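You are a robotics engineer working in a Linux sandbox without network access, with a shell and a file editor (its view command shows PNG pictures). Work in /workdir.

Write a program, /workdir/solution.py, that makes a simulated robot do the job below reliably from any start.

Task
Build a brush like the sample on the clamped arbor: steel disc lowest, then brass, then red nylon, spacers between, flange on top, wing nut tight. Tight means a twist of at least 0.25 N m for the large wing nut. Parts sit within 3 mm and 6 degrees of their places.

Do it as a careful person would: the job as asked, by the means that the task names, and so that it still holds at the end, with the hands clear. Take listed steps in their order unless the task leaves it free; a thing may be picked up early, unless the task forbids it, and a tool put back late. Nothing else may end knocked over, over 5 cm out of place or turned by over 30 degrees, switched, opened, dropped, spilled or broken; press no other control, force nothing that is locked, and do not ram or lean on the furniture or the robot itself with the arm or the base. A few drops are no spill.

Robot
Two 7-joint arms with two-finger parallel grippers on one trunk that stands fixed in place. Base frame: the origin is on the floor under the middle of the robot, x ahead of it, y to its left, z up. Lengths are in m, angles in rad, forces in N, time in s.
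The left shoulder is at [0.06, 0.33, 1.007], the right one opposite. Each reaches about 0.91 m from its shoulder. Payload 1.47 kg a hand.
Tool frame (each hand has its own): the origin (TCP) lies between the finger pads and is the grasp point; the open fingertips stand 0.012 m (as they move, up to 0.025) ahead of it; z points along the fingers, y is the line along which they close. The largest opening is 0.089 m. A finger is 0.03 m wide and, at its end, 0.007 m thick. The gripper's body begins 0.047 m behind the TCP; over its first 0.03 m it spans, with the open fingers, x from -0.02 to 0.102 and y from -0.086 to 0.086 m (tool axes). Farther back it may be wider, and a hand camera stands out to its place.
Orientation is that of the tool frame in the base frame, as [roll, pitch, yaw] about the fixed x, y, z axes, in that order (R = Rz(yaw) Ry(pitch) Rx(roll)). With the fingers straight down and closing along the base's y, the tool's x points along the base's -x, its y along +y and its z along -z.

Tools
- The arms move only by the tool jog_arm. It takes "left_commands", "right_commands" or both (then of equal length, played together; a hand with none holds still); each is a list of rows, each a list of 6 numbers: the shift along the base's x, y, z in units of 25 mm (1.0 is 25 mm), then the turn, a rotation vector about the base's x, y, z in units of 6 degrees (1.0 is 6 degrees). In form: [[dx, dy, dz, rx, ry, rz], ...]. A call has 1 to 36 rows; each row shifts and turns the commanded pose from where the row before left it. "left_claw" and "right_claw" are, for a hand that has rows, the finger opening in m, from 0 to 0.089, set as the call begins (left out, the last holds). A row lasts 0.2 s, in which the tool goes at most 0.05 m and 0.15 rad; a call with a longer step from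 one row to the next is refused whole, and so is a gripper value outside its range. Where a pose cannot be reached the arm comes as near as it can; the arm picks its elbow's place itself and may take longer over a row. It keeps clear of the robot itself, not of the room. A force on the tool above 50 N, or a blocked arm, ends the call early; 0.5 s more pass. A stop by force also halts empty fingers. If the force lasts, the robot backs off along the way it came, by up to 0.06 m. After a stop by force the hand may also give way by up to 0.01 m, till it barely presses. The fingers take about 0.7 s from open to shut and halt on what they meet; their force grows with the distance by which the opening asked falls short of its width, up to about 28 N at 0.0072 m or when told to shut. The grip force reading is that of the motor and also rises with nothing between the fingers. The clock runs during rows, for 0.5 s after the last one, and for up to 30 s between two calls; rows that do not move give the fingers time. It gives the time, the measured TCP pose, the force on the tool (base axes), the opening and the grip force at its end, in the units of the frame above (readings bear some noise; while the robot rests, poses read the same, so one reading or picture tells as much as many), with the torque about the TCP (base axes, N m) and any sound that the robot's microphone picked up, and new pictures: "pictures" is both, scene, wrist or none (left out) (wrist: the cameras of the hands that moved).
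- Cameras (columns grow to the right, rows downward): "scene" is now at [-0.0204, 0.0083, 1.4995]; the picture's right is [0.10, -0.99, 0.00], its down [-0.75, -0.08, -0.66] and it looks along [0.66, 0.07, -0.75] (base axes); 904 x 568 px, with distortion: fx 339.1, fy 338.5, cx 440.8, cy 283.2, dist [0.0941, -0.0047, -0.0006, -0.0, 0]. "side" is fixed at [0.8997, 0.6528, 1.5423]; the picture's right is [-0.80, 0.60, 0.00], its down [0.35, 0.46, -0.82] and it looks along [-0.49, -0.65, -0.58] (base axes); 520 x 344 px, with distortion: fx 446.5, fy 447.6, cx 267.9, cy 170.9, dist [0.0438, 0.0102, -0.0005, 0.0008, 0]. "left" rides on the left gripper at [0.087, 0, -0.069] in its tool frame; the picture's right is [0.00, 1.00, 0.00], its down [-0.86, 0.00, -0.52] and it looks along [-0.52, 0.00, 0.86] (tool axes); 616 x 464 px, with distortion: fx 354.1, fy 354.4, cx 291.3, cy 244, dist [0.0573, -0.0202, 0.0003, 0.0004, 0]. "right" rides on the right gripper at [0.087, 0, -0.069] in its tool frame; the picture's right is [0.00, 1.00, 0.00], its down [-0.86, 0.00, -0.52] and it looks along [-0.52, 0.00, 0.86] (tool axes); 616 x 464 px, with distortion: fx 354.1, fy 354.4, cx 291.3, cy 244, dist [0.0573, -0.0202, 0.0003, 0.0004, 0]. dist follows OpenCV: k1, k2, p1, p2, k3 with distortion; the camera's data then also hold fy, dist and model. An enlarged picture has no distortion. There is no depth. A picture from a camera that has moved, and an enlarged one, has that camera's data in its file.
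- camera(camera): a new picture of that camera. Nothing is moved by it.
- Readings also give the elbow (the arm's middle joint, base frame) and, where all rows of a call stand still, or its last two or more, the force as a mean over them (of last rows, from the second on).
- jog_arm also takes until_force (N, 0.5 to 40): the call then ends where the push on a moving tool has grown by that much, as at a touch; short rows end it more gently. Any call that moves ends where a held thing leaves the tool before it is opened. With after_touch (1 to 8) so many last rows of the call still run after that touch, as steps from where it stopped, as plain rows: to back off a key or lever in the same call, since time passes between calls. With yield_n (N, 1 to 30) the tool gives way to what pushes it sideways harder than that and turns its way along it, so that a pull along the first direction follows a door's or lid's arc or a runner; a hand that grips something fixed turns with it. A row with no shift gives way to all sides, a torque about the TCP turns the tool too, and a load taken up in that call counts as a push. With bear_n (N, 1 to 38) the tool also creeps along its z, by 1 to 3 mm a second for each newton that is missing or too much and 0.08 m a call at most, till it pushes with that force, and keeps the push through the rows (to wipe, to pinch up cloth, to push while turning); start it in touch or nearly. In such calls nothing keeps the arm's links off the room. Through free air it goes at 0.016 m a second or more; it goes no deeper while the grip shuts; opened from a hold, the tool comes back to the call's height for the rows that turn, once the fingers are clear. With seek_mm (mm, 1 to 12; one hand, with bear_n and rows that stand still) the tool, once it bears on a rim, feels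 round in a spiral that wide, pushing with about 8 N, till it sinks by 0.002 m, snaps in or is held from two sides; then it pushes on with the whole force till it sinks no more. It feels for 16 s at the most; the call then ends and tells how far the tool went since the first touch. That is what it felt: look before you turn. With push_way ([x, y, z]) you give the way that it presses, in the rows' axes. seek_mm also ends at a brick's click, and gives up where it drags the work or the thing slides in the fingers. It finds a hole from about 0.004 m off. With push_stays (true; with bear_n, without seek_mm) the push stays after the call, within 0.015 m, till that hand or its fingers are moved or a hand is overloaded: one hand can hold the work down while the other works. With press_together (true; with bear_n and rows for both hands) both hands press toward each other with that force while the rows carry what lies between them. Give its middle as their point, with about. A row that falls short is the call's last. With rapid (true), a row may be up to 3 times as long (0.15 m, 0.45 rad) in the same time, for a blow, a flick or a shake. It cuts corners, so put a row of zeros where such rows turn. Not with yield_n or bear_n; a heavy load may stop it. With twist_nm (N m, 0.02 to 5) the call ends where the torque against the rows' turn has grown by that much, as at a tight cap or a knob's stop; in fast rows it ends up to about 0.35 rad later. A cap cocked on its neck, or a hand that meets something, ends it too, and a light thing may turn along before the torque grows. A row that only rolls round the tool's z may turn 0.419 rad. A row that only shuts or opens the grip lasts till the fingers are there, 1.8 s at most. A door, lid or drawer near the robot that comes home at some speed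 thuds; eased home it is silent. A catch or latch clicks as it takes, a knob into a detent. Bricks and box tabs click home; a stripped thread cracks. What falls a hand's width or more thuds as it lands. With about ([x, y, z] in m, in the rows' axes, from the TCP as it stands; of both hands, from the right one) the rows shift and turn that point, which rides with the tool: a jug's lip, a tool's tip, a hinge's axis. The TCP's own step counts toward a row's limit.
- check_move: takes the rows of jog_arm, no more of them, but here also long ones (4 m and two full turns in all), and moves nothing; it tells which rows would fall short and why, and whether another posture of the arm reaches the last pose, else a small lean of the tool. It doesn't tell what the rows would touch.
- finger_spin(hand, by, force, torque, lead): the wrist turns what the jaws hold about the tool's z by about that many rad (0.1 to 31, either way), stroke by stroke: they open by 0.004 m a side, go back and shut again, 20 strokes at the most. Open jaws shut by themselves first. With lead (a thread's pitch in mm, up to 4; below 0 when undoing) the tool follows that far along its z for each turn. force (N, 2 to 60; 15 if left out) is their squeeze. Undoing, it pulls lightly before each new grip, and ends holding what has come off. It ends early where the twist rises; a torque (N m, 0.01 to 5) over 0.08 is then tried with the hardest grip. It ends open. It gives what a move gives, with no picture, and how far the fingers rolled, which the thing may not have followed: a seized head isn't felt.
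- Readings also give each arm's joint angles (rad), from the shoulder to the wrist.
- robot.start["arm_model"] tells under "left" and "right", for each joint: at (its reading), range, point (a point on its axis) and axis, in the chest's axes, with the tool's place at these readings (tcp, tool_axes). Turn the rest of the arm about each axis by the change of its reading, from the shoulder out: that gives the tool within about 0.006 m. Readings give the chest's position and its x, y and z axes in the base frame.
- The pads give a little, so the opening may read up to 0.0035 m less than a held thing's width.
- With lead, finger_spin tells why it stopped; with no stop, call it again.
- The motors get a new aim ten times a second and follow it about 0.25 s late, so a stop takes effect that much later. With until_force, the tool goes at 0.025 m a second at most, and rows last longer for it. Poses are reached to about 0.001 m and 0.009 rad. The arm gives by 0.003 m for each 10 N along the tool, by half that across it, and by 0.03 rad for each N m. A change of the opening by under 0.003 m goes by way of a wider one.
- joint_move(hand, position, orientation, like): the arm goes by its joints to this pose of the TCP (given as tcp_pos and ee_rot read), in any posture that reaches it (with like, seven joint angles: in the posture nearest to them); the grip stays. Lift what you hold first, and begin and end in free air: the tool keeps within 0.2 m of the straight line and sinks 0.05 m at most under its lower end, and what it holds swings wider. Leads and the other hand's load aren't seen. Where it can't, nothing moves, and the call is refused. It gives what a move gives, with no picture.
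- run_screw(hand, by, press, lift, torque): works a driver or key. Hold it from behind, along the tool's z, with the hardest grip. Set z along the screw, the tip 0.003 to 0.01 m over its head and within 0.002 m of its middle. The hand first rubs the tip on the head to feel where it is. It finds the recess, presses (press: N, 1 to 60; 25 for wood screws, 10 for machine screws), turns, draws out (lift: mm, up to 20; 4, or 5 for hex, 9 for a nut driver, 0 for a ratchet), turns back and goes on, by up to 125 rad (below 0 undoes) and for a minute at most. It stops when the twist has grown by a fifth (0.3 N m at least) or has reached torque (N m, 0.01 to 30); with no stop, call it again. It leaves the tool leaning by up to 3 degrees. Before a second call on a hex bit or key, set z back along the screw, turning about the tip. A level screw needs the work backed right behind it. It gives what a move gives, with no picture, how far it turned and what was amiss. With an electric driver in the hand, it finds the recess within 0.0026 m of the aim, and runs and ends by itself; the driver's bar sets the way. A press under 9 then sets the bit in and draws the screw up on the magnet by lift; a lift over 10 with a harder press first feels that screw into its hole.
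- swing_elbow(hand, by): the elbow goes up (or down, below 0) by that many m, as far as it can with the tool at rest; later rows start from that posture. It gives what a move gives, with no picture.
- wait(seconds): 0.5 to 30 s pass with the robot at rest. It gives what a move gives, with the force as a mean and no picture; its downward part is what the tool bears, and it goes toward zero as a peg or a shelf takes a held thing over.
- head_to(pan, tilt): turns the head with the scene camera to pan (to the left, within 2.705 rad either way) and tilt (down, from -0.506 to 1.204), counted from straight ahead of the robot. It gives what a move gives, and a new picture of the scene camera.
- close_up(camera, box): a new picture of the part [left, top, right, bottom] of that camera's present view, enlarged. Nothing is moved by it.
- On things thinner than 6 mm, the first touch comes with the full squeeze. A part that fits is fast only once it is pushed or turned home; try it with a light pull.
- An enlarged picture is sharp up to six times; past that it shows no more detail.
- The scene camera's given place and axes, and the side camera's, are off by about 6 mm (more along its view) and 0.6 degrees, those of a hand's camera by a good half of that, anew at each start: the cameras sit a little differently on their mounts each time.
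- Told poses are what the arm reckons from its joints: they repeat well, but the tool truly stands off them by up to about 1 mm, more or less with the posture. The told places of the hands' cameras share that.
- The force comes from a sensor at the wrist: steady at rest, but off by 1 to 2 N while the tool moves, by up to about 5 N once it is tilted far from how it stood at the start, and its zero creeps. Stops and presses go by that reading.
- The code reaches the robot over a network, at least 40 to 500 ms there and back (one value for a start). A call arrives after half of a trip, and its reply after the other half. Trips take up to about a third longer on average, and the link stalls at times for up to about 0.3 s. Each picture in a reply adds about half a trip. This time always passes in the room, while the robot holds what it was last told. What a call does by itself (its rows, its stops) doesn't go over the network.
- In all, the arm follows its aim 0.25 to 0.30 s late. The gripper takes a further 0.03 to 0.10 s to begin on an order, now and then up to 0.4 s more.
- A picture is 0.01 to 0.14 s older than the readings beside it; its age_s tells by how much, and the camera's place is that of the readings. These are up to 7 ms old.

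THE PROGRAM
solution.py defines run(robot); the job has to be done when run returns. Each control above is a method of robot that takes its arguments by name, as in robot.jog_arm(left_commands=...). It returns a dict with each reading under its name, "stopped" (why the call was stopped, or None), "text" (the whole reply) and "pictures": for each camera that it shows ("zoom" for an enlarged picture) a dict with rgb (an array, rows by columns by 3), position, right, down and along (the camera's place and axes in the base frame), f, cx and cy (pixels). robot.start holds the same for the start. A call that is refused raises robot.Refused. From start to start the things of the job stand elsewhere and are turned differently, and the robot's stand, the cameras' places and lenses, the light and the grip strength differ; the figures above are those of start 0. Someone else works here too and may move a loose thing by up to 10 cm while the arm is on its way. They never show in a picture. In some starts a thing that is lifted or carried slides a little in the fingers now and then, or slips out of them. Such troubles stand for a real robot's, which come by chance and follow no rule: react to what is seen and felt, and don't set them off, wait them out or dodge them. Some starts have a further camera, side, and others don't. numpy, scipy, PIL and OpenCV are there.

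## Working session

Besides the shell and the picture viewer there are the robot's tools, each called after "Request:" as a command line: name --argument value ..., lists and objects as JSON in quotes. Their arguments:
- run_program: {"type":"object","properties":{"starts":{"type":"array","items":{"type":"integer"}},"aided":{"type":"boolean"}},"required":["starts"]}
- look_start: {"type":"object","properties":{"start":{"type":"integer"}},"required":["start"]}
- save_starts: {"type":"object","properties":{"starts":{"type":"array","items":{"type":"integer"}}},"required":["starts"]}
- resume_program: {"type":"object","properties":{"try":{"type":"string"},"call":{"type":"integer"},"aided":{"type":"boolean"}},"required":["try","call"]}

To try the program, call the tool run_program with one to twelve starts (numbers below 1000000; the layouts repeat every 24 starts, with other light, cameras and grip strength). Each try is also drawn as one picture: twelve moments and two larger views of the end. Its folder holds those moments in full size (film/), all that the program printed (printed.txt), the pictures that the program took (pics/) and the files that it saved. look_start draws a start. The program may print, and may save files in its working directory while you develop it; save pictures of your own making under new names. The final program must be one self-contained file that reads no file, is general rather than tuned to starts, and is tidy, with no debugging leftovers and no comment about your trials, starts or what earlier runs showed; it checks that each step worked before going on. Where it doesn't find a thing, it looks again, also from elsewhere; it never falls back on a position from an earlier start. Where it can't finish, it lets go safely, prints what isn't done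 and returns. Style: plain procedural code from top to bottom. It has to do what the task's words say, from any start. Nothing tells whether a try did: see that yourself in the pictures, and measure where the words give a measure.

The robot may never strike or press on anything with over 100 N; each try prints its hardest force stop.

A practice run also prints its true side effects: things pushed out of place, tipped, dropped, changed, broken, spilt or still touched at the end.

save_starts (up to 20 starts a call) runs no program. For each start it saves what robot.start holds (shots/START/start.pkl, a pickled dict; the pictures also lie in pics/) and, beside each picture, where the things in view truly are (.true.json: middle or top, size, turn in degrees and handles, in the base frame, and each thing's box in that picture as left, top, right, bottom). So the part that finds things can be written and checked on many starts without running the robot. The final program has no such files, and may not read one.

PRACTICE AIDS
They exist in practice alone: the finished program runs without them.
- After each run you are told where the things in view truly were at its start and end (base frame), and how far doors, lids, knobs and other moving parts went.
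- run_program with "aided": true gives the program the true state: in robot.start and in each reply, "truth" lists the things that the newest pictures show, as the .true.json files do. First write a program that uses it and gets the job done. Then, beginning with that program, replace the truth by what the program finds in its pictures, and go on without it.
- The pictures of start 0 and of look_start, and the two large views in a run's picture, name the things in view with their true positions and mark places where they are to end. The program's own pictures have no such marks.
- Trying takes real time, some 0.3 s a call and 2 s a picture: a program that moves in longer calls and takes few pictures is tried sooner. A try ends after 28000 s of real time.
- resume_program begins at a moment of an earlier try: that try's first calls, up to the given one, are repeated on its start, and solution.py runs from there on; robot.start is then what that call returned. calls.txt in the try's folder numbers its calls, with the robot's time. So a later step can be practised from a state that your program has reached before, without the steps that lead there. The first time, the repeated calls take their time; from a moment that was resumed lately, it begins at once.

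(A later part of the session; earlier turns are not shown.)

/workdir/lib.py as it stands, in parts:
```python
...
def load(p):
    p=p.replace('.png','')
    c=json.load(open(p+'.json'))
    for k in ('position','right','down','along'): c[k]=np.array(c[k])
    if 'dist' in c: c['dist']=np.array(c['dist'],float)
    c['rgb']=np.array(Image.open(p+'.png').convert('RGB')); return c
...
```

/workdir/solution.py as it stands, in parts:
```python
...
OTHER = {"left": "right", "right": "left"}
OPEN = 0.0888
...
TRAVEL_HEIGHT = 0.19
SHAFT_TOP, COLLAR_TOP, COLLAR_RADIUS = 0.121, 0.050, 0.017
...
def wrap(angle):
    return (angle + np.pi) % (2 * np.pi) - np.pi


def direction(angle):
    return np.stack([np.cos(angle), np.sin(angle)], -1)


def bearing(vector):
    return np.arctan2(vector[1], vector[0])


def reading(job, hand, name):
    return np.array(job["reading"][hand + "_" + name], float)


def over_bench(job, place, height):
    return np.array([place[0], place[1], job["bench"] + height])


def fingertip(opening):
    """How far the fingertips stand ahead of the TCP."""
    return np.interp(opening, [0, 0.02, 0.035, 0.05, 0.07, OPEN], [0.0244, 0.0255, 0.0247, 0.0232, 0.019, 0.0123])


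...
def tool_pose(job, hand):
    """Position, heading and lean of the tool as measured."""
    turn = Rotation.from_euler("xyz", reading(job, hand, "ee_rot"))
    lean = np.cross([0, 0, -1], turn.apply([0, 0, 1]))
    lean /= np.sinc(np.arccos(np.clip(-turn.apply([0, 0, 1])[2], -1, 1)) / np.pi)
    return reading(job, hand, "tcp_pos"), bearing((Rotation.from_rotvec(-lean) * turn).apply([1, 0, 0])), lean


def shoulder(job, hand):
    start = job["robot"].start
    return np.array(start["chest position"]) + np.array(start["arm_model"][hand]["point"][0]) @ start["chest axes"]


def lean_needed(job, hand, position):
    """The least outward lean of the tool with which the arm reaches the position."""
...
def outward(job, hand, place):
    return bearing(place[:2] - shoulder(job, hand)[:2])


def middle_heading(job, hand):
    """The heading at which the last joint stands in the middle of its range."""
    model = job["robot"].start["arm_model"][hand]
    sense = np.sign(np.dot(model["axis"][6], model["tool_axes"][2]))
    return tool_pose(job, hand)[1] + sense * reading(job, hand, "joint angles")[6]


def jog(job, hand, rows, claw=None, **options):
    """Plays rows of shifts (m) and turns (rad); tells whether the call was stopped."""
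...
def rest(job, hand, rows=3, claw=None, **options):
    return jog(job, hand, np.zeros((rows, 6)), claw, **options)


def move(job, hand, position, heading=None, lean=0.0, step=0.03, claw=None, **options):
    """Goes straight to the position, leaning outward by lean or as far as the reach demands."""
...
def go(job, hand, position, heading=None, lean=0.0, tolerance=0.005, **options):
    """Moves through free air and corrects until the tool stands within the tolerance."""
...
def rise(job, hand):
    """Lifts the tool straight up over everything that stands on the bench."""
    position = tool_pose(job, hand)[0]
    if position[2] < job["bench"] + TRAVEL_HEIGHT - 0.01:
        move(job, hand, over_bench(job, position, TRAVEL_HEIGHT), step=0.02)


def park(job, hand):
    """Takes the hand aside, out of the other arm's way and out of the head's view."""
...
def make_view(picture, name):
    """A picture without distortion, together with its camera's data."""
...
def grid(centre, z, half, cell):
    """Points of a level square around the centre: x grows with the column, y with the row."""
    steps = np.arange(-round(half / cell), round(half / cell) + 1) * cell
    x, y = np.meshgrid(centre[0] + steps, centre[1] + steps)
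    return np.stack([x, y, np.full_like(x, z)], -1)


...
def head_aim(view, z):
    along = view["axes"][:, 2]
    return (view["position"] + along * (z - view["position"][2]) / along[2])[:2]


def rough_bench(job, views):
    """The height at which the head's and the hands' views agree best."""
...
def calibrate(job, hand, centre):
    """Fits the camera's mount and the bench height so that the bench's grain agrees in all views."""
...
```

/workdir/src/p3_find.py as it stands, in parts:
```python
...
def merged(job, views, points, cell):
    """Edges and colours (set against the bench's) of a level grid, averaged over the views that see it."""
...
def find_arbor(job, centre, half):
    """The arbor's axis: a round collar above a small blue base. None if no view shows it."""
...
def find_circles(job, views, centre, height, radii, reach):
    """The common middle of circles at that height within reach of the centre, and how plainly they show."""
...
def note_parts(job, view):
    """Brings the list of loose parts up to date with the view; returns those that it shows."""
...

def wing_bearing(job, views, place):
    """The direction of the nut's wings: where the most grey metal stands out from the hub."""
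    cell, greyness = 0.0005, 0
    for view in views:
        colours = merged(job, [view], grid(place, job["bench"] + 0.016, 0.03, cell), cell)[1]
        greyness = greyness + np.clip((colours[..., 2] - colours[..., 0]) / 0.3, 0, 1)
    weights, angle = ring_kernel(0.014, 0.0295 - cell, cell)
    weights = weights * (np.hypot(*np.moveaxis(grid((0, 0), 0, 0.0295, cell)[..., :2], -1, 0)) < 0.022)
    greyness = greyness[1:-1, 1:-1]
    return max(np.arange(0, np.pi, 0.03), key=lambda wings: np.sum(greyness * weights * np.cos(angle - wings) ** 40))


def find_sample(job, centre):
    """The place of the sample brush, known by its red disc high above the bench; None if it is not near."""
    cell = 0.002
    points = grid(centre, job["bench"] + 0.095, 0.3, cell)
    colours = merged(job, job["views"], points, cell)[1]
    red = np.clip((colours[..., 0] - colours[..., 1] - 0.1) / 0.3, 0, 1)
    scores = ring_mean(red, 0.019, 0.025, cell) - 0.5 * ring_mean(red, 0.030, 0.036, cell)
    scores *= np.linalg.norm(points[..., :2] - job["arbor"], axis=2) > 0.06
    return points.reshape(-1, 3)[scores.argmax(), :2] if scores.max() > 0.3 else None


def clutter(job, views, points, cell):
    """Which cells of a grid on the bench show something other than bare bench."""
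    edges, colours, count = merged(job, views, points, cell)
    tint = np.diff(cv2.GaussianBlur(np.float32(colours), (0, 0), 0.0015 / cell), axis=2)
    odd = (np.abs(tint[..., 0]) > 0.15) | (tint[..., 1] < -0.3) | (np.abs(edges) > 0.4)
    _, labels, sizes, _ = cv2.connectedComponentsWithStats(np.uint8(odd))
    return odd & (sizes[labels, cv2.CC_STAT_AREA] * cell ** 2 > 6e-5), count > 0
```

View /workdir/pics/a.png

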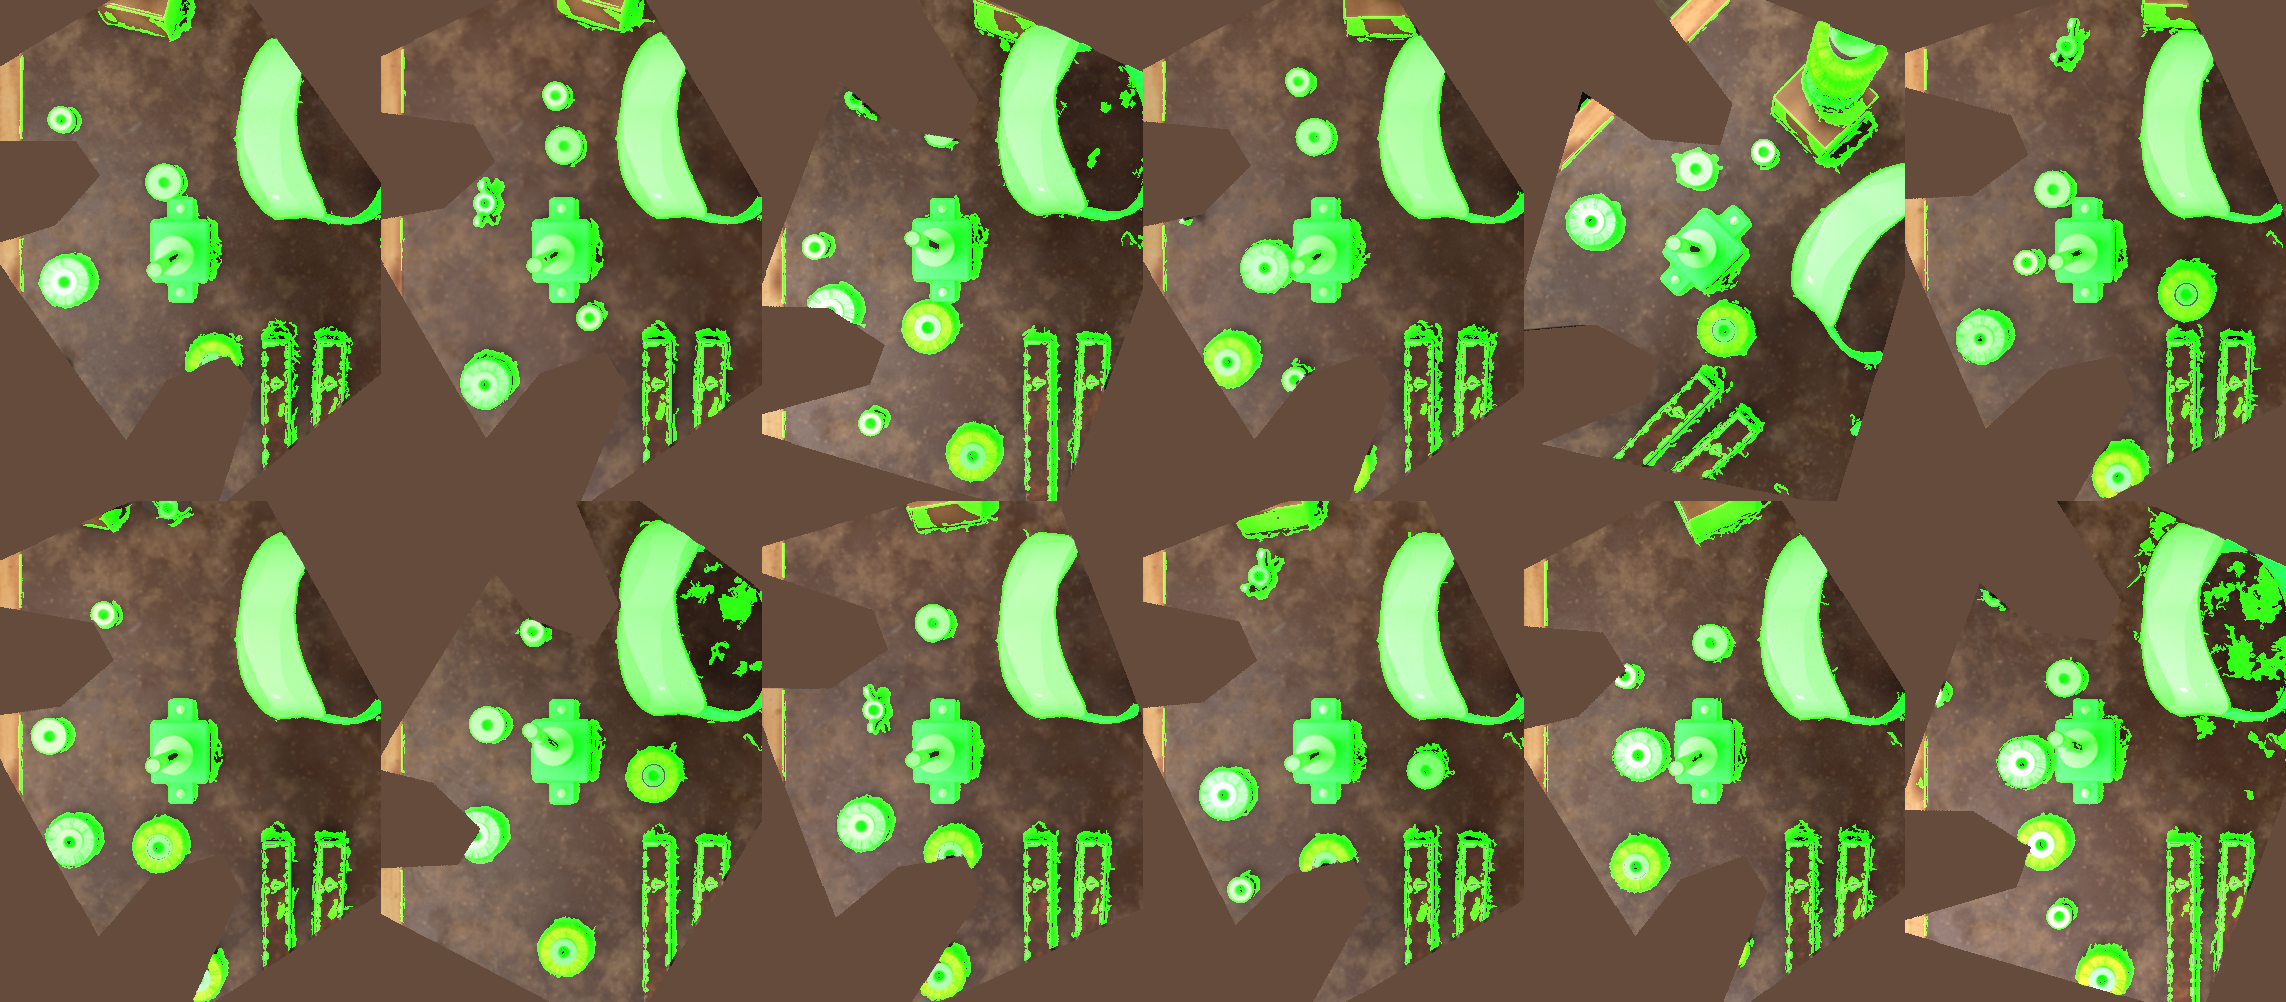

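```bash
cd /workdir/src && python3 - <<'EOF'
s=open('p3_find.py').read()
a=s.index('def wing_bearing'); b=s.index('def find_sample')
s=s[:a]+'''def wing_bearing(job, view, place):
    """The direction of the nut's wings: where the most grey metal stands out from the hub."""
    points = grid(place, job["bench"] + 0.016, 0.022, 0.0005)
    colours = merged(job, [view], points, 0.0005)[1]
    x, y = np.moveaxis(points[..., :2] - place, -1, 0)
    grey = np.clip((colours[..., 2] - colours[..., 0]) / 0.3, 0, 1) * (np.abs(np.hypot(x, y) - 0.018) < 0.004)
    return max(np.arange(0, np.pi, 0.03), key=lambda wings: np.sum(grey * np.cos(np.arctan2(y, x) - wings) ** 40))


'''+s[b:]
open('p3_find.py','w').write(s)
EOF
cat > p4_survey.py <<'EOF'


# ---------------------------------------------------------------- looking around

def look_down(job, hand, place, height=TRAVEL_HEIGHT):
    """A view from straight above the place, or from as near to that as the arm gets."""
    rise(job, hand)
    base = shoulder(job, hand)[:2]
    heading = outward(job, hand, place)
    distance = np.clip(np.linalg.norm(place - base) - 0.06, 0.33, 0.68)
    go(job, hand, over_bench(job, base + distance * direction(heading), height), heading, 0.5, 0.03, claw=OPEN)
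    job["views"].append(look(job, hand))
    return job["views"][-1]


def places_around(centre, offsets):
    """Places at the given (ahead, left) offsets from the centre, as seen from the robot."""
    return [centre + ahead * direction(bearing(centre)) + left * direction(bearing(centre) + np.pi / 2)
            for ahead, left in offsets]


def overview(job, hand, centre):
    """A row of views across the centre; they tell the bench's height."""
    views = [look_down(job, hand, place, 0.28) for place in places_around(centre, [(0, -0.14), (0, 0), (0, 0.14)])]
    calibrate(job, hand, centre)
    return views


def circle_round(job, hand, place):
    """Views of the place from all sides; they tell how the camera sits on the hand."""
    views = [look_down(job, hand, place)]
    position = over_bench(job, place, TRAVEL_HEIGHT)
    go(job, hand, position)
    middle = middle_heading(job, hand)
    for turn in (-2.4, -1.2, 0.0, 1.2, 2.4):
        go(job, hand, position, middle + turn)
        views.append(look(job, hand))
    job["views"] += views[1:]
    calibrate(job, hand, place)
    job["bench_for"][hand] = job["bench"]
    return views


def use_hand(job, hand, place):
    """Hands the bench over to this arm, whose camera is measured near the place if it is not yet."""
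    if job["hand"] != hand:
        park(job, OTHER[hand])
        job["hand"] = hand
    if hand not in job["bench_for"]:
        if hand not in job["mount"]:
            overview(job, hand, place)
        circle_round(job, hand, place)
    job["bench"] = job["bench_for"][hand]


def reaches(job, hand, place):
    """Whether the upright hand can take a part from that place on the bench."""
    far_enough = np.linalg.norm(place - shoulder(job, hand)[:2]) > 0.25
    return far_enough and lean_needed(job, hand, over_bench(job, place, 0.04)) == 0


def nearer_hand(job, place):
    return min(OTHER, key=lambda hand: np.linalg.norm(shoulder(job, hand)[:2] - place))


def survey(job):
    """Finds the bench, the arbor and the parts, and picks the arm that builds the brush."""
    views = [make_view(job["robot"].start["pictures"][name], name) for name in ("scene", "left", "right")]
    job["bench"] = rough_bench(job, views)
    aim = head_aim(views[0], job["bench"])
    for centre in places_around(aim, [(0, 0), (0, -0.25), (0, 0.25), (0.15, 0), (-0.15, 0)]):
        job["hand"] = nearer_hand(job, centre)
        park(job, OTHER[job["hand"]])
        try:
            overview(job, job["hand"], centre)
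        except RuntimeError as setback:
            print("Looking elsewhere:", setback)
            continue
        job["arbor"] = find_arbor(job, centre, 0.35)
        if job["arbor"] is not None:
            break
    else:
        raise RuntimeError("the arbor is not to be seen")

    for view in job["views"]:
        note_parts(job, view)
    job["builder"] = min((job["hand"], OTHER[job["hand"]]), key=lambda hand: (
        lean_needed(job, hand, over_bench(job, job["arbor"], SHAFT_TOP + 0.045)),
        sum(not reaches(job, hand, place) for _, place in job["parts"])))
    use_hand(job, job["builder"], job["arbor"])
    job["arbor"], plainness = find_circles(job, job["views"][-6:], job["arbor"], COLLAR_TOP, [COLLAR_RADIUS], 0.012)
    if plainness < 0.35:
        raise RuntimeError("the arbor's collar is not to be made out")


def seek_part(job, kind):
    """Where a part of this kind was last seen; if nowhere, the bench is searched for it."""
    lookouts = places_around(job["arbor"], [(-0.05, 0), (0, -0.17), (0, 0.17), (0.1, 0), (-0.12, -0.15),
                                            (-0.12, 0.15), (0.08, -0.3), (0.08, 0.3), (-0.1, -0.32), (-0.1, 0.32)])
    for lookout in lookouts + [None]:
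        places = [place for other, place in job["parts"] if other == kind]
        if places:
            return min(places, key=lambda place: lean_needed(job, job["builder"], over_bench(job, place, 0.1)))
        if lookout is not None:
            use_hand(job, job["hand"], job["arbor"])
            note_parts(job, look_down(job, job["hand"], lookout, 0.24))
    raise RuntimeError("no %s part is to be seen on the bench" % kind)
EOF
cat > p5_pick.py <<'EOF'


# ---------------------------------------------------------------- taking and laying down

def hand_blocks(opening):
    """The hand as boxes in the tool frame: (least x, greatest x, greatest |y|, greatest z); the fingers first."""
    return [(-0.0155, 0.0155, opening / 2 + 0.013, 0.025), (-0.008, 0.008, 0.055 + 0.37 * opening, -0.025),
            (-0.030, 0.036, 0.052, -0.045), (-0.058, 0.0, 0.017, -0.083), (0.0, 0.112, 0.017, -0.064)]


def gaps(block, headings, offsets):
    """For each heading, the distance from the block to the nearest of the points at these offsets from the TCP."""
    x, y = direction(headings) @ offsets.T, direction(headings + np.pi / 2) @ offsets.T
    outside = np.maximum(0, np.maximum(block[0] - x, x - block[1])), np.maximum(0, np.abs(y) - block[2])
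    return np.hypot(*outside).min(1, initial=1.0)


def posts(job, place):
    """The tall things near the place, as upright cylinders: (place, radius, height)."""
    found = [(job["arbor"], 0.006, SHAFT_TOP), (job["arbor"], 0.027 if job["built"] else COLLAR_RADIUS, stack_top(job))]
    brush = find_sample(job, place)
    return found if brush is None else found + [(brush, 0.028, 0.13), (brush, 0.044, 0.03)]


def stack_top(job):
    return COLLAR_TOP + sum(PARTS[kind]["thickness"] for kind in job["built"])


def heading_costs(job, view, place, kind, headings):
    """How near the hand comes to anything else when it stands over a part at the place with each heading."""
    blocks, costs = hand_blocks(PARTS[kind]["opening"]), 0
    for middle, radius, height in posts(job, place):
        for block in blocks:
            if 0.022 - block[3] < height + 0.005:
                costs = costs + np.exp((radius - gaps(block, headings, np.array([middle - place]))) / 0.005)
    points = grid(place, job["bench"] + 0.008, 0.13, 0.001)
    offsets = points[clutter(job, [view], points, 0.001)[0], :2][::3] - place
    offsets = offsets[np.linalg.norm(offsets, axis=1) > (0.03 if kind == "nut" else PARTS[kind]["width"] / 2 + 0.009)]
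    for block, weight in zip(blocks, (0.7, 0.04, 0.02, 0.0, 0.02)):
        costs = costs + weight * np.exp(-gaps(block, headings, offsets) / 0.004)
    return costs


def choose_heading(job, hand, view, place, kind):
    """The heading that leaves the most room; the nut's wings have to lie between the fingers."""
    turns = np.arange(-2.7, 2.71, 0.06)
    headings = middle_heading(job, hand) + turns
    costs = heading_costs(job, view, place, kind, headings) + 0.003 * turns ** 2
    if kind == "nut":
        askew = np.abs(wrap(2 * (headings - wing_bearing(job, view, place))) / 2)
        costs += askew ** 2 + 100 * (askew > 0.7)
    for spot, heading in job["blocked"]:
        if np.linalg.norm(spot - place) < 0.01:
            costs += 0.8 * np.cos(headings - heading) ** 8
    return headings[costs.argmin()]


def holds(job, hand, kind):
    return -0.0035 < reading(job, hand, "grip_width") - PARTS[kind]["width"] < 0.0015


def squeeze(job, hand, kind):
    rest(job, hand, 1, claw=max(0.0, PARTS[kind]["width"] - 0.02))


def take(job, hand, kind, place):
    """Looks for the part around the place, grips it and lifts it."""
    part = PARTS[kind]
    for _ in range(3):
        view, expected = look_down(job, hand, place), place
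        places = [spot for other, spot in note_parts(job, view) if other == kind]
        if not places:
            job["parts"] = [entry for entry in job["parts"] if np.linalg.norm(entry[1] - expected) > 0.01]
            raise RuntimeError("the %s part no longer lies where it was" % kind)
        place = min(places, key=lambda spot: np.linalg.norm(spot - expected))
        if np.linalg.norm(place - expected) < 0.025:
            break
    if not reaches(job, hand, place) and hand != nearer_hand(job, place):
        raise RuntimeError("the %s part lies beyond the %s arm's reach" % (kind, hand))

    go(job, hand, over_bench(job, place, TRAVEL_HEIGHT), claw=part["opening"])
    heading = choose_heading(job, hand, view, place, kind)
    go(job, hand, over_bench(job, place, TRAVEL_HEIGHT), heading, tolerance=0.002)
    tip = fingertip(part["opening"])
    if not move(job, hand, over_bench(job, place, tip + 0.03), heading, step=0.005, until_force=4):
        place, plainness = find_circles(job, [look(job, hand)], place, part["thickness"],
                                        [BORE_RADIUS] + part["circles"], 0.005)
        if plainness < 0.35:
            raise RuntimeError("the %s part no longer lies under the hand" % kind)
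        go(job, hand, over_bench(job, place, tip + 0.028), heading, tolerance=0.001)
        if not move(job, hand, over_bench(job, place, tip + 0.004), heading, step=0.005, until_force=4):
            move(job, hand, over_bench(job, place, tip - 0.006), heading, step=0.001, until_force=3)
    foot = tool_pose(job, hand)[0][2] - tip
    if foot > job["bench"] + 0.005:
        job["blocked"].append((place, heading))
        raise RuntimeError("the hand met something on its way down to the %s part" % kind)

    move(job, hand, np.append(place, foot + fingertip(part["width"]) + 0.0015), heading)
    squeeze(job, hand, kind)
    if not holds(job, hand, kind):
        raise RuntimeError("the fingers did not close on the %s part" % kind)
    job["held"] = {"kind": kind, "from": place, "heading": heading, "depth": tool_pose(job, hand)[0][2] - foot}
    job["parts"] = [entry for entry in job["parts"] if np.linalg.norm(entry[1] - place) > 0.015]
    rise(job, hand)


def let_go(job, hand):
    """Opens just enough to free what is held and lifts the hand away."""
    if job["held"] is not None:
        rest(job, hand, 3, claw=PARTS[job["held"]["kind"]]["opening"])
        job["held"] = None
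    rise(job, hand)


def lay_down(job, hand, place, heading):
    """Sets the held part on the bench."""
    kind, depth = job["held"]["kind"], job["held"]["depth"]
    go(job, hand, over_bench(job, place, TRAVEL_HEIGHT), heading)
    if not move(job, hand, over_bench(job, place, depth + 0.008), heading, step=0.005, until_force=4):
        move(job, hand, over_bench(job, place, depth - 0.012), heading, step=0.001, until_force=3)
    let_go(job, hand)
    job["parts"].append((kind, place))


def free_spot(job, hand):
    """A bare spot of the bench that this hand and the building hand both reach."""
    cell = 0.002
    points = grid(job["arbor"], job["bench"] + 0.005, 0.26, cell)
    odd, seen = clutter(job, job["views"], points, cell)
    room = cv2.distanceTransform(np.uint8(seen & ~odd), cv2.DIST_L2, 5) * cell
    room, spots = room[::5, ::5].ravel(), points[::5, ::5, :2].reshape(-1, 2)
    for place, margin in [(place, 0.028) for _, place in job["parts"]] + [(post[0], 0.06) for post in posts(job, job["arbor"])]:
        room = np.minimum(room, np.linalg.norm(spots - place, axis=1) - margin)
    merits = np.minimum(room, 0.06) - 0.03 * np.linalg.norm(spots - job["arbor"], axis=1)
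    for index in np.argsort(-merits):
        if room[index] > 0.03 and reaches(job, hand, spots[index]) and reaches(job, job["builder"], spots[index]):
            return spots[index]
    raise RuntimeError("there is no free spot to pass a part over")


def fetch(job, kind):
    """Gets a part into the building hand; one beyond its upright reach is first brought nearer."""
    place = seek_part(job, kind)
    if not reaches(job, job["builder"], place):
        hand = nearer_hand(job, place)
        use_hand(job, hand, place)
        take(job, hand, kind, place)
        place = free_spot(job, hand)
        go(job, hand, over_bench(job, place, TRAVEL_HEIGHT), middle_heading(job, hand))
        lay_down(job, hand, place, choose_heading(job, hand, job["views"][-1], place, "steel"))
    use_hand(job, job["builder"], job["arbor"])
    take(job, job["builder"], kind, place)
EOF
cat > p6_build.py <<'EOF'


# ---------------------------------------------------------------- building

def thread_on(job, hand):
    """Brings the held part's bore over the shaft and lowers it until it rests."""
    kind, depth = job["held"]["kind"], job["held"]["depth"]
    part = PARTS[kind]
    go(job, hand, over_bench(job, job["arbor"], TRAVEL_HEIGHT), middle_heading(job, hand))
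    heading = middle_heading(job, hand) + (2.3 if kind == "nut" else 0.0)
    hover = SHAFT_TOP + depth + 0.012
    go(job, hand, over_bench(job, job["arbor"], hover + 0.005), heading)

    position = tool_pose(job, hand)[0]
    face = position[2] - job["bench"] - depth + part["thickness"]
    bore, plainness = find_circles(job, [look(job, hand)], position, face, [BORE_RADIUS] + part["circles"], 0.012)
    note("held", kind, (bore - position[:2]) @ np.array([direction(heading), direction(heading + np.pi / 2)]).T * 1000, plainness, depth)
    if plainness < 0.3 or not holds(job, hand, kind):
        raise RuntimeError("the %s part does not sit straight in the fingers" % kind)

    place = job["arbor"] - (bore - position[:2])
    go(job, hand, over_bench(job, place, hover - 0.005), heading, tolerance=0.0005)
    seat = SHAFT_TOP - 0.006 if kind == "nut" else stack_top(job)
    move(job, hand, over_bench(job, place, SHAFT_TOP + depth - 0.012), heading, step=0.0015, until_force=4)
    if tool_pose(job, hand)[0][2] - depth > job["bench"] + SHAFT_TOP - 0.0035:
        rest(job, hand, 4, bear_n=4, seek_mm=5)
        note("seek")
    position = tool_pose(job, hand)[0]
    if position[2] - depth > job["bench"] + SHAFT_TOP - 0.0035:
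        raise RuntimeError("the %s part does not go onto the shaft" % kind)
    if position[2] - depth > job["bench"] + seat + 0.002:
        move(job, hand, over_bench(job, position, seat + depth - 0.004), heading, step=0.003, until_force=4)
    note("seat", kind, (tool_pose(job, hand)[0][2] - depth - job["bench"] - seat) * 1000)


def sits_at(job, hand, kind, foot):
    """Whether the camera sees a part of that kind on the shaft with its foot at that height."""
    go(job, hand, over_bench(job, job["arbor"], TRAVEL_HEIGHT), middle_heading(job, hand), claw=OPEN)
    face = foot + PARTS[kind]["thickness"]
    middle, plainness = find_circles(job, [look(job, hand)], job["arbor"], face, PARTS[kind]["circles"], 0.005)
    note("sits", kind, (middle - job["arbor"]) * 1000, plainness)
    return plainness > 0.3 and np.linalg.norm(middle - job["arbor"]) < 0.0025


def regrip_nut(job, hand, z, heading):
    """Frees the nut, turns the hand to the heading and grips the hub anew, centred on the shaft."""
    rest(job, hand, 1, claw=0.062)
    go(job, hand, np.append(job["arbor"], z), heading, tolerance=0.0005)
    squeeze(job, hand, "nut")
    if not holds(job, hand, "nut"):
        raise RuntimeError("the fingers did not close on the nut's hub")


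def turn_nut(job, hand, angle, drop=0.0, pause=0, **options):
    """Turns the gripped nut clockwise; tells whether the turn was stopped."""
    count = int(abs(angle) / 0.2) + 1
    return jog(job, hand, [[0, 0, -drop / count, 0, 0, -angle / count]] * count + [[0] * 6] * pause, **options)


def run_nut_down(job, hand):
    """Screws the nut down by half turns until it meets the flange."""
    seat = job["bench"] + stack_top(job) + job["held"]["depth"]
    z, middle = tool_pose(job, hand)[0][2], middle_heading(job, hand)
    for stroke in range(26):
        turn = wrap(tool_pose(job, hand)[1] - middle)
        turn += np.pi * (turn < -0.5)
        regrip_nut(job, hand, z, middle + turn)
        angle = turn + 0.85
        if stroke < 2:
            turn_nut(job, hand, angle, bear_n=4)
            z = tool_pose(job, hand)[0][2]
            note("stroke", (z - seat) * 1000)
            continue
        drop = min(THREAD_PITCH * angle / (2 * np.pi), z - seat + 0.0005)
        stopped = turn_nut(job, hand, angle, drop, twist_nm=0.12)
        z -= drop
        note("stroke", (z - seat) * 1000, stopped)
        if stopped and z < seat + 0.0025:
            return
    raise RuntimeError("the wing nut does not come down onto the flange")


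def tighten_nut(job, hand):
    """Turns on in small steps until the twist, averaged over the last of them, is well past tight."""
    twists, middle = [], middle_heading(job, hand)
    while len(twists) < 4 or np.mean(twists[-4:]) < FINAL_TWIST:
        if len(twists) > 90:
            raise RuntimeError("the wing nut does not get tight")
        position, heading, _ = tool_pose(job, hand)
        if wrap(heading - middle) < -2.7:
            regrip_nut(job, hand, position[2], heading + np.pi)
        turn_nut(job, hand, 0.06, pause=3)
        twists.append(reading(job, hand, "ft_torque")[2])
    note("twists", np.round(twists, 2))
    turn_nut(job, hand, -0.14, pause=2)


def recover(job):
    """Leaves whatever the working hand still holds where it is safe, and lifts the hand."""
    hand, held = job["hand"], job["held"]
    if held is not None and holds(job, hand, held["kind"]):
        position = tool_pose(job, hand)[0]
        on_shaft = np.linalg.norm(position[:2] - job["arbor"]) < 0.02
        if not (on_shaft and position[2] - held["depth"] < job["bench"] + SHAFT_TOP - 0.0035):
            rise(job, hand)
            lay_down(job, hand, held["from"], held["heading"])
    elif held is None and reading(job, hand, "grip_width") < OPEN - 0.02:
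        rest(job, hand, 3, claw=max(reading(job, hand, "grip_width") + 0.012, 0.036))
    let_go(job, hand)


def add_part(job, kind):
    """Puts the next part on the arbor and makes sure that it is there."""
    hand = job["builder"]
    for _ in range(8):
        tight = False
        try:
            fetch(job, kind)
            thread_on(job, hand)
            if kind == "nut":
                run_nut_down(job, hand)
                tighten_nut(job, hand)
                tight = True
            let_go(job, hand)
        except RuntimeError as setback:
            print("Trying again:", setback)
            recover(job)
        if job["hand"] == hand and sits_at(job, hand, kind, stack_top(job)) and (tight or kind != "nut"):
            job["built"].append(kind)
            return
    raise RuntimeError("the %s part could not be put on" % kind)


def run(robot):
    job = {"robot": robot, "reading": robot.start, "hand": None, "views": [], "mount": {}, "bench_for": {},
           "parts": [], "blocked": [], "held": None, "built": []}
    try:
        survey(job)
        for kind in STACK:
            add_part(job, kind)
        print("The brush is built and its wing nut is tight.")
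    except (RuntimeError, robot.Refused) as failure:
        print("Not done: %s. Still to go on: %s." % (failure, ", ".join(STACK[len(job["built"]):])))
    try:
        if job["hand"] is not None:
            recover(job)
            park(job, job["hand"])
    except (RuntimeError, robot.Refused) as failure:
        print("The hand could not be taken clear:", failure)
EOF
cat > devtail.py <<'EOF'


import pickle, builtins, sys, traceback
np.set_printoptions(precision=2, suppress=True, linewidth=200)
DEV = {"n": 0, "job": None, "truth": {}, "all": []}
def note(*a):
    a = [round(float(x), 2) if isinstance(x, (float, np.floating)) else x for x in a]
    builtins.print("[%d]" % DEV["n"], *a, file=open("log.txt", "a"))
def print(*a):
    builtins.print(*a); note("PRINT", *a)
_survey, _look, _run = survey, look, run
def survey(job):
    DEV["job"] = job; _survey(job)
    note("survey", job["builder"], job["bench"] * 1000, job["arbor"] * 1000, [k for k, _ in job["parts"]])
def look(job, hand):
    v = _look(job, hand)
    DEV["all"].append(dict(v, rgb=None, seen=None, n=DEV["n"], by=sys._getframe(1).f_code.co_name, truth=DEV.get("last"), bench=job["bench"], held=job["held"],
                           mount=job["mount"].get(hand), pose=tool_pose(job, hand), jpg=cv2.imencode(".png", v["rgb"])[1], mask=cv2.imencode(".png", v["seen"])[1]))
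    return v
class Spy:
    def __init__(self, robot): self.r = robot
    def __getattr__(self, name):
        f = getattr(self.r, name)
        if name in ("start", "Refused"): return f
        def call(**k):
            DEV["n"] += 1
            r = f(**k)
            if r.get("truth") is not None: DEV["last"] = r["truth"]
            h = "left" if "left_commands" in k or k.get("hand") == "left" else "right"
            if name not in ("camera", "close_up", "check_move"):
                extra = [l[:170] for l in r["text"].split("\n") if not l.startswith(("left_", "right_", "right j", "left j", "chest", "head", "time"))]
                builtins.print(DEV["n"], sys._getframe(3).f_code.co_name, h[0], r["time"], r[h + "_tcp_pos"], r[h + "_ee_rot"], "F", r[h + "_force"], "Tz", r[h + "_ft_torque"][2], "w", r[h + "_grip_width"], "q7", r[h + "_joint angles"][6],
                               {a: b for a, b in k.items() if "commands" not in a}, extra, file=open("moves.txt", "a"))
            return r
        return call
def run(robot):
    try: _run(Spy(robot))
    finally:
        job = DEV["job"]
        pickle.dump(dict({k: v for k, v in job.items() if k not in ("robot", "reading", "views")}, all=DEV["all"], start={k: v for k, v in robot.start.items() if k != "pictures"}), open("dev.pkl", "wb"))
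EOF
cd .. && cat > mk.sh <<'EOF'
#!/bin/bash
cd /workdir
if [ "$1" = final ]; then cat src/p[0-9]*.py | grep -v '^ *note(' > solution.py; else cat src/p[0-9]*.py src/devtail.py > solution.py; fi
python3 -c "import solution" && python3 -m pyflakes solution.py 2>/dev/null; wc -l solution.py
EOF
chmod +x mk.sh && ./mk.sh
```

```text
859 solution.py
```

Request:
run_program --starts '[120]' --aided true

```text
start 120: the program ran to its end; ended at 457 s after 228 calls; force stops 0; side effects: none; picture: runs/019_start120/film.png
truly, at the start (base frame, m): steel brush disc middle [0.479, -0.029, 0.855], turned -123.0 degrees; arbor spacer middle [0.475, -0.191, 0.854], turned -98.0 degrees; brass brush disc middle [0.593, 0.186, 0.855], turned -115.0 degrees; arbor spacer middle [0.469, 0.062, 0.854], turned -167.0 degrees; nylon brush disc middle [0.626, 0.055, 0.855], turned -12.0 degrees; clamping flange middle [0.578, -0.128, 0.854], turned -118.0 degrees; large wing nut middle [0.447, -0.138, 0.861], turned -74.0 degrees; mounted brush sample middle [0.558, -0.319, 0.915], turned -76.0 degrees
truly, at the end (base frame, m): steel brush disc middle [0.595, -0.06, 0.905], turned 180.0 degrees; arbor spacer middle [0.595, -0.06, 0.923], turned -46.0 degrees; brass brush disc middle [0.593, 0.186, 0.855], turned -115.0 degrees; arbor spacer middle [0.595, -0.06, 0.914], turned 158.0 degrees; nylon brush disc middle [0.626, 0.055, 0.855], turned -12.0 degrees; clamping flange middle [0.578, -0.128, 0.854], turned -118.0 degrees; large wing nut middle [0.447, -0.138, 0.861], turned -74.0 degrees; mounted brush sample middle [0.558, -0.319, 0.915], turned -76.0 degrees
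truly, parts that move: wire wheel switch turns from 0 (shut) to 35 (open) degrees: -0 at the start, -0 to -0 on the way, -0 at the end; wire wheel turns from 0 (shut) to 360 (open) degrees: 0 at the start, 0 to 0 on the way, 0 at the end
Trying again: no spacer part is to be seen on the bench
Trying again: no spacer part is to be seen on the bench
Trying again: no spacer part is to be seen on the bench
Trying again: no spacer part is to be seen on the bench
Trying again: no spacer part is to be seen on the bench
Trying again: no spacer part is to be seen on the bench
Not done: the spacer part could not be put on. Still to go on: spacer, brass, spacer, nylon, flange, nut.
```

```bash
cd /workdir && cat runs/019_start120/log.txt | head -20; sed -n 14,36p runs/019_start120/moves.txt | cut -c1-330
cat > dv.py <<'EOF'
import pickle,sys,cv2,numpy as np
# dv.py cols filter run...   filter is a python expression on v
ims=[]
for f in sys.argv[3:]:
    j=pickle.load(open(f'/workdir/runs/{f}/dev.pkl','rb'))
    for i,v in enumerate(j['all']):
        n=v['n'];by=v['by']
        if eval(sys.argv[2]):
            im=cv2.imdecode(v['jpg'],1); m=cv2.imdecode(v['mask'],0); im[m==0,1]//=2
            cv2.putText(im,f"{f} {n} {by}",(5,18),0,.55,(255,255,0),1); ims.append(im)
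n=int(sys.argv[1])
while len(ims)%n: ims.append(ims[0]*0)
im=np.vstack([np.hstack(ims[k:k+n]) for k in range(0,len(ims),n)])[...,::-1]
if im.shape[1]>1900: im=cv2.resize(im,None,fx=1848/im.shape[1],fy=1848/im.shape[1],interpolation=cv2.INTER_AREA)
cv2.imwrite('/workdir/pics/a.png',im)
EOF
python3 dv.py 3 'by in("thread_on","sits_at") and n<110' 019_start120
```

```text
[20] survey left 850.06 [593.91 -59.56] ['spacer', 'brass', 'steel', 'nylon', 'flange', 'spacer']
[35] held steel [ 0.16 -0.75] 0.55 0.02
[41] seat steel 0.4
[45] sits steel [0.25 0.23] 0.33
[60] held spacer [-0.07 -0.54] 0.48 0.03
[66] seat spacer 41.64
[70] sits spacer [ 0.47 -0.22] 0.22
[85] held spacer [-1.14 -0.67] 0.46 0.03
[91] seat spacer 8.94
[95] sits spacer [ 2.7  -1.67] 0.25
[115] PRINT Trying again: no spacer part is to be seen on the bench
[117] sits spacer [-2.83  1.78] 0.23
[137] PRINT Trying again: no spacer part is to be seen on the bench
[139] sits spacer [ 2.94 -1.37] 0.29
[159] PRINT Trying again: no spacer part is to be seen on the bench
[161] sits spacer [-3.2   2.53] 0.23
[181] PRINT Trying again: no spacer part is to be seen on the bench
[183] sits spacer [-2.93  2.15] 0.24
[203] PRINT Trying again: no spacer part is to be seen on the bench
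[205] sits spacer [-2.81  2.37] 0.2
24 move l 53.1 [0.4775, -0.0277, 1.0395] [-3.138, -0.003, 0.431] F [-0.2, 0.1, -0.2] Tz 0.0 w 0.066 q7 1.054 {} []
25 move l 59.8 [0.4771, -0.0281, 0.8995] [3.138, 0.0, 0.44] F [-0.2, 0.1, 0.0] Tz 0.0 w 0.066 q7 1.007 {'until_force': 4} []
27 move l 61.2 [0.4783, -0.028, 0.8987] [3.138, 0.0, 0.44] F [-0.7, 0.3, -0.3] Tz 0.0 w 0.066 q7 1.005 {} []
28 move l 63.2 [0.4786, -0.029, 0.8731] [-3.137, -0.003, 0.431] F [-0.2, 0.1, 0.1] Tz -0.01 w 0.066 q7 0.99 {'until_force': 4} []
29 move l 65.4 [0.4788, -0.0282, 0.8699] [-3.14, -0.002, 0.43] F [-0.8, 0.3, 0.9] Tz -0.01 w 0.066 q7 0.983 {'until_force': 3} ["stopped in row 8 (left hand): the force on the tool changed by as much as was asked; the commanded pose now lies on the row's line, as far along as the tool got"]
30 move l 66.6 [0.478, -0.0282, 0.874] [3.136, 0.002, 0.429] F [-0.7, 0.6, -0.2] Tz -0.01 w 0.066 q7 0.983 {} []
31 squeeze l 67.9 [0.4781, -0.0282, 0.8741] [3.135, 0.002, 0.429] F [-0.5, 0.2, -0.3] Tz -0.01 w 0.052 q7 0.983 {'left_claw': 0.032} []
32 move l 70.7 [0.4783, -0.0284, 1.0399] [-3.138, 0.0, 0.434] F [-0.3, 0.1, -0.9] Tz 0.0 w 0.052 q7 1.056 {} []
33 move l 73.4 [0.5944, -0.0596, 1.0393] [-3.141, -0.009, -0.623] F [-0.3, 0.1, -0.7] Tz 0.0 w 0.052 q7 -0.052 {} []
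34 move l 74.6 [0.5935, -0.0594, 1.012] [3.142, -0.001, -0.573] F [0.1, 0.0, -0.9] Tz -0.01 w 0.052 q7 -0.017 {} []
36 move l 76.1 [0.5937, -0.0595, 1.0022] [-3.141, -0.002, -0.566] F [-0.6, -0.2, -0.8] Tz 0.0 w 0.052 q7 -0.012 {} []
37 move l 77.3 [0.5946, -0.0584, 1.0024] [3.142, -0.002, -0.574] F [-0.4, 0.2, -0.4] Tz -0.01 w 0.052 q7 -0.023 {} []
38 move l 78.6 [0.5947, -0.0584, 1.0024] [3.142, -0.002, -0.572] F [-0.5, 0.1, -0.4] Tz -0.01 w 0.052 q7 -0.023 {} []
39 move l 79.8 [0.594, -0.0592, 1.0017] [3.134, 0.005, -0.565] F [-0.2, -0.2, -0.8] Tz -0.01 w 0.052 q7 -0.014 {} []
40 move l 83.5 [0.594, -0.0587, 0.984] [3.141, 0.0, -0.572] F [-0.5, 0.2, -0.5] Tz -0.01 w 0.052 q7 -0.045 {'until_force': 4} []
41 move l 88.8 [0.5947, -0.0594, 0.9245] [-3.136, 0.0, -0.572] F [-0.7, 0.9, 0.0] Tz 0.0 w 0.052 q7 -0.054 {'until_force': 4} ["stopped in row 23 (left hand): the force on the tool changed by as much as was asked; the commanded pose now lies on the row's line, as far along as the tool got"]
42 let_go l 90.2 [0.5947, -0.0594, 0.9245] [-3.136, 0.0, -0.572] F [-0.3, 0.5, 0.2] Tz 0.0 w 0.066 q7 -0.054 {'left_claw': 0.066} []
43 move l 92.5 [0.5952, -0.0596, 1.04] [3.142, -0.012, -0.572] F [-0.1, -0.2, 0.2] Tz -0.01 w 0.066 q7 -0.01 {} []
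44 move l 93.7 [0.5938, -0.0595, 1.0403] [3.142, -0.01, -0.564] F [0.1, 0.6, -0.2] Tz -0.01 w 0.0889 q7 -0.003 {'left_claw': 0.0888} []
46 move l 96.6 [0.4175, 0.0944, 1.04] [3.136, -0.502, -0.578] F [-0.7, -0.1, -0.4] Tz 0.02 w 0.0889 q7 0.215 {'left_claw': 0.0888} []
48 move l 99.3 [0.4678, 0.0626, 1.0402] [-3.14, -0.002, -0.581] F [0.0, 0.2, -0.6] Tz -0.01 w 0.0356 q7 -0.009 {'left_claw': 0.036} []
49 move l 101.5 [0.4678, 0.062, 1.04] [-3.14, 0.001, 0.03] F [-0.1, -0.2, -0.2] Tz -0.01 w 0.0356 q7 0.6 {} []
50 move l 108.1 [0.4675, 0.0617, 0.9053] [-3.14, 0.001, 0.03] F [-0.4, 0.0, -0.2] Tz 0.0 w 0.0356 q7 0.564 {'until_force': 4} []
```

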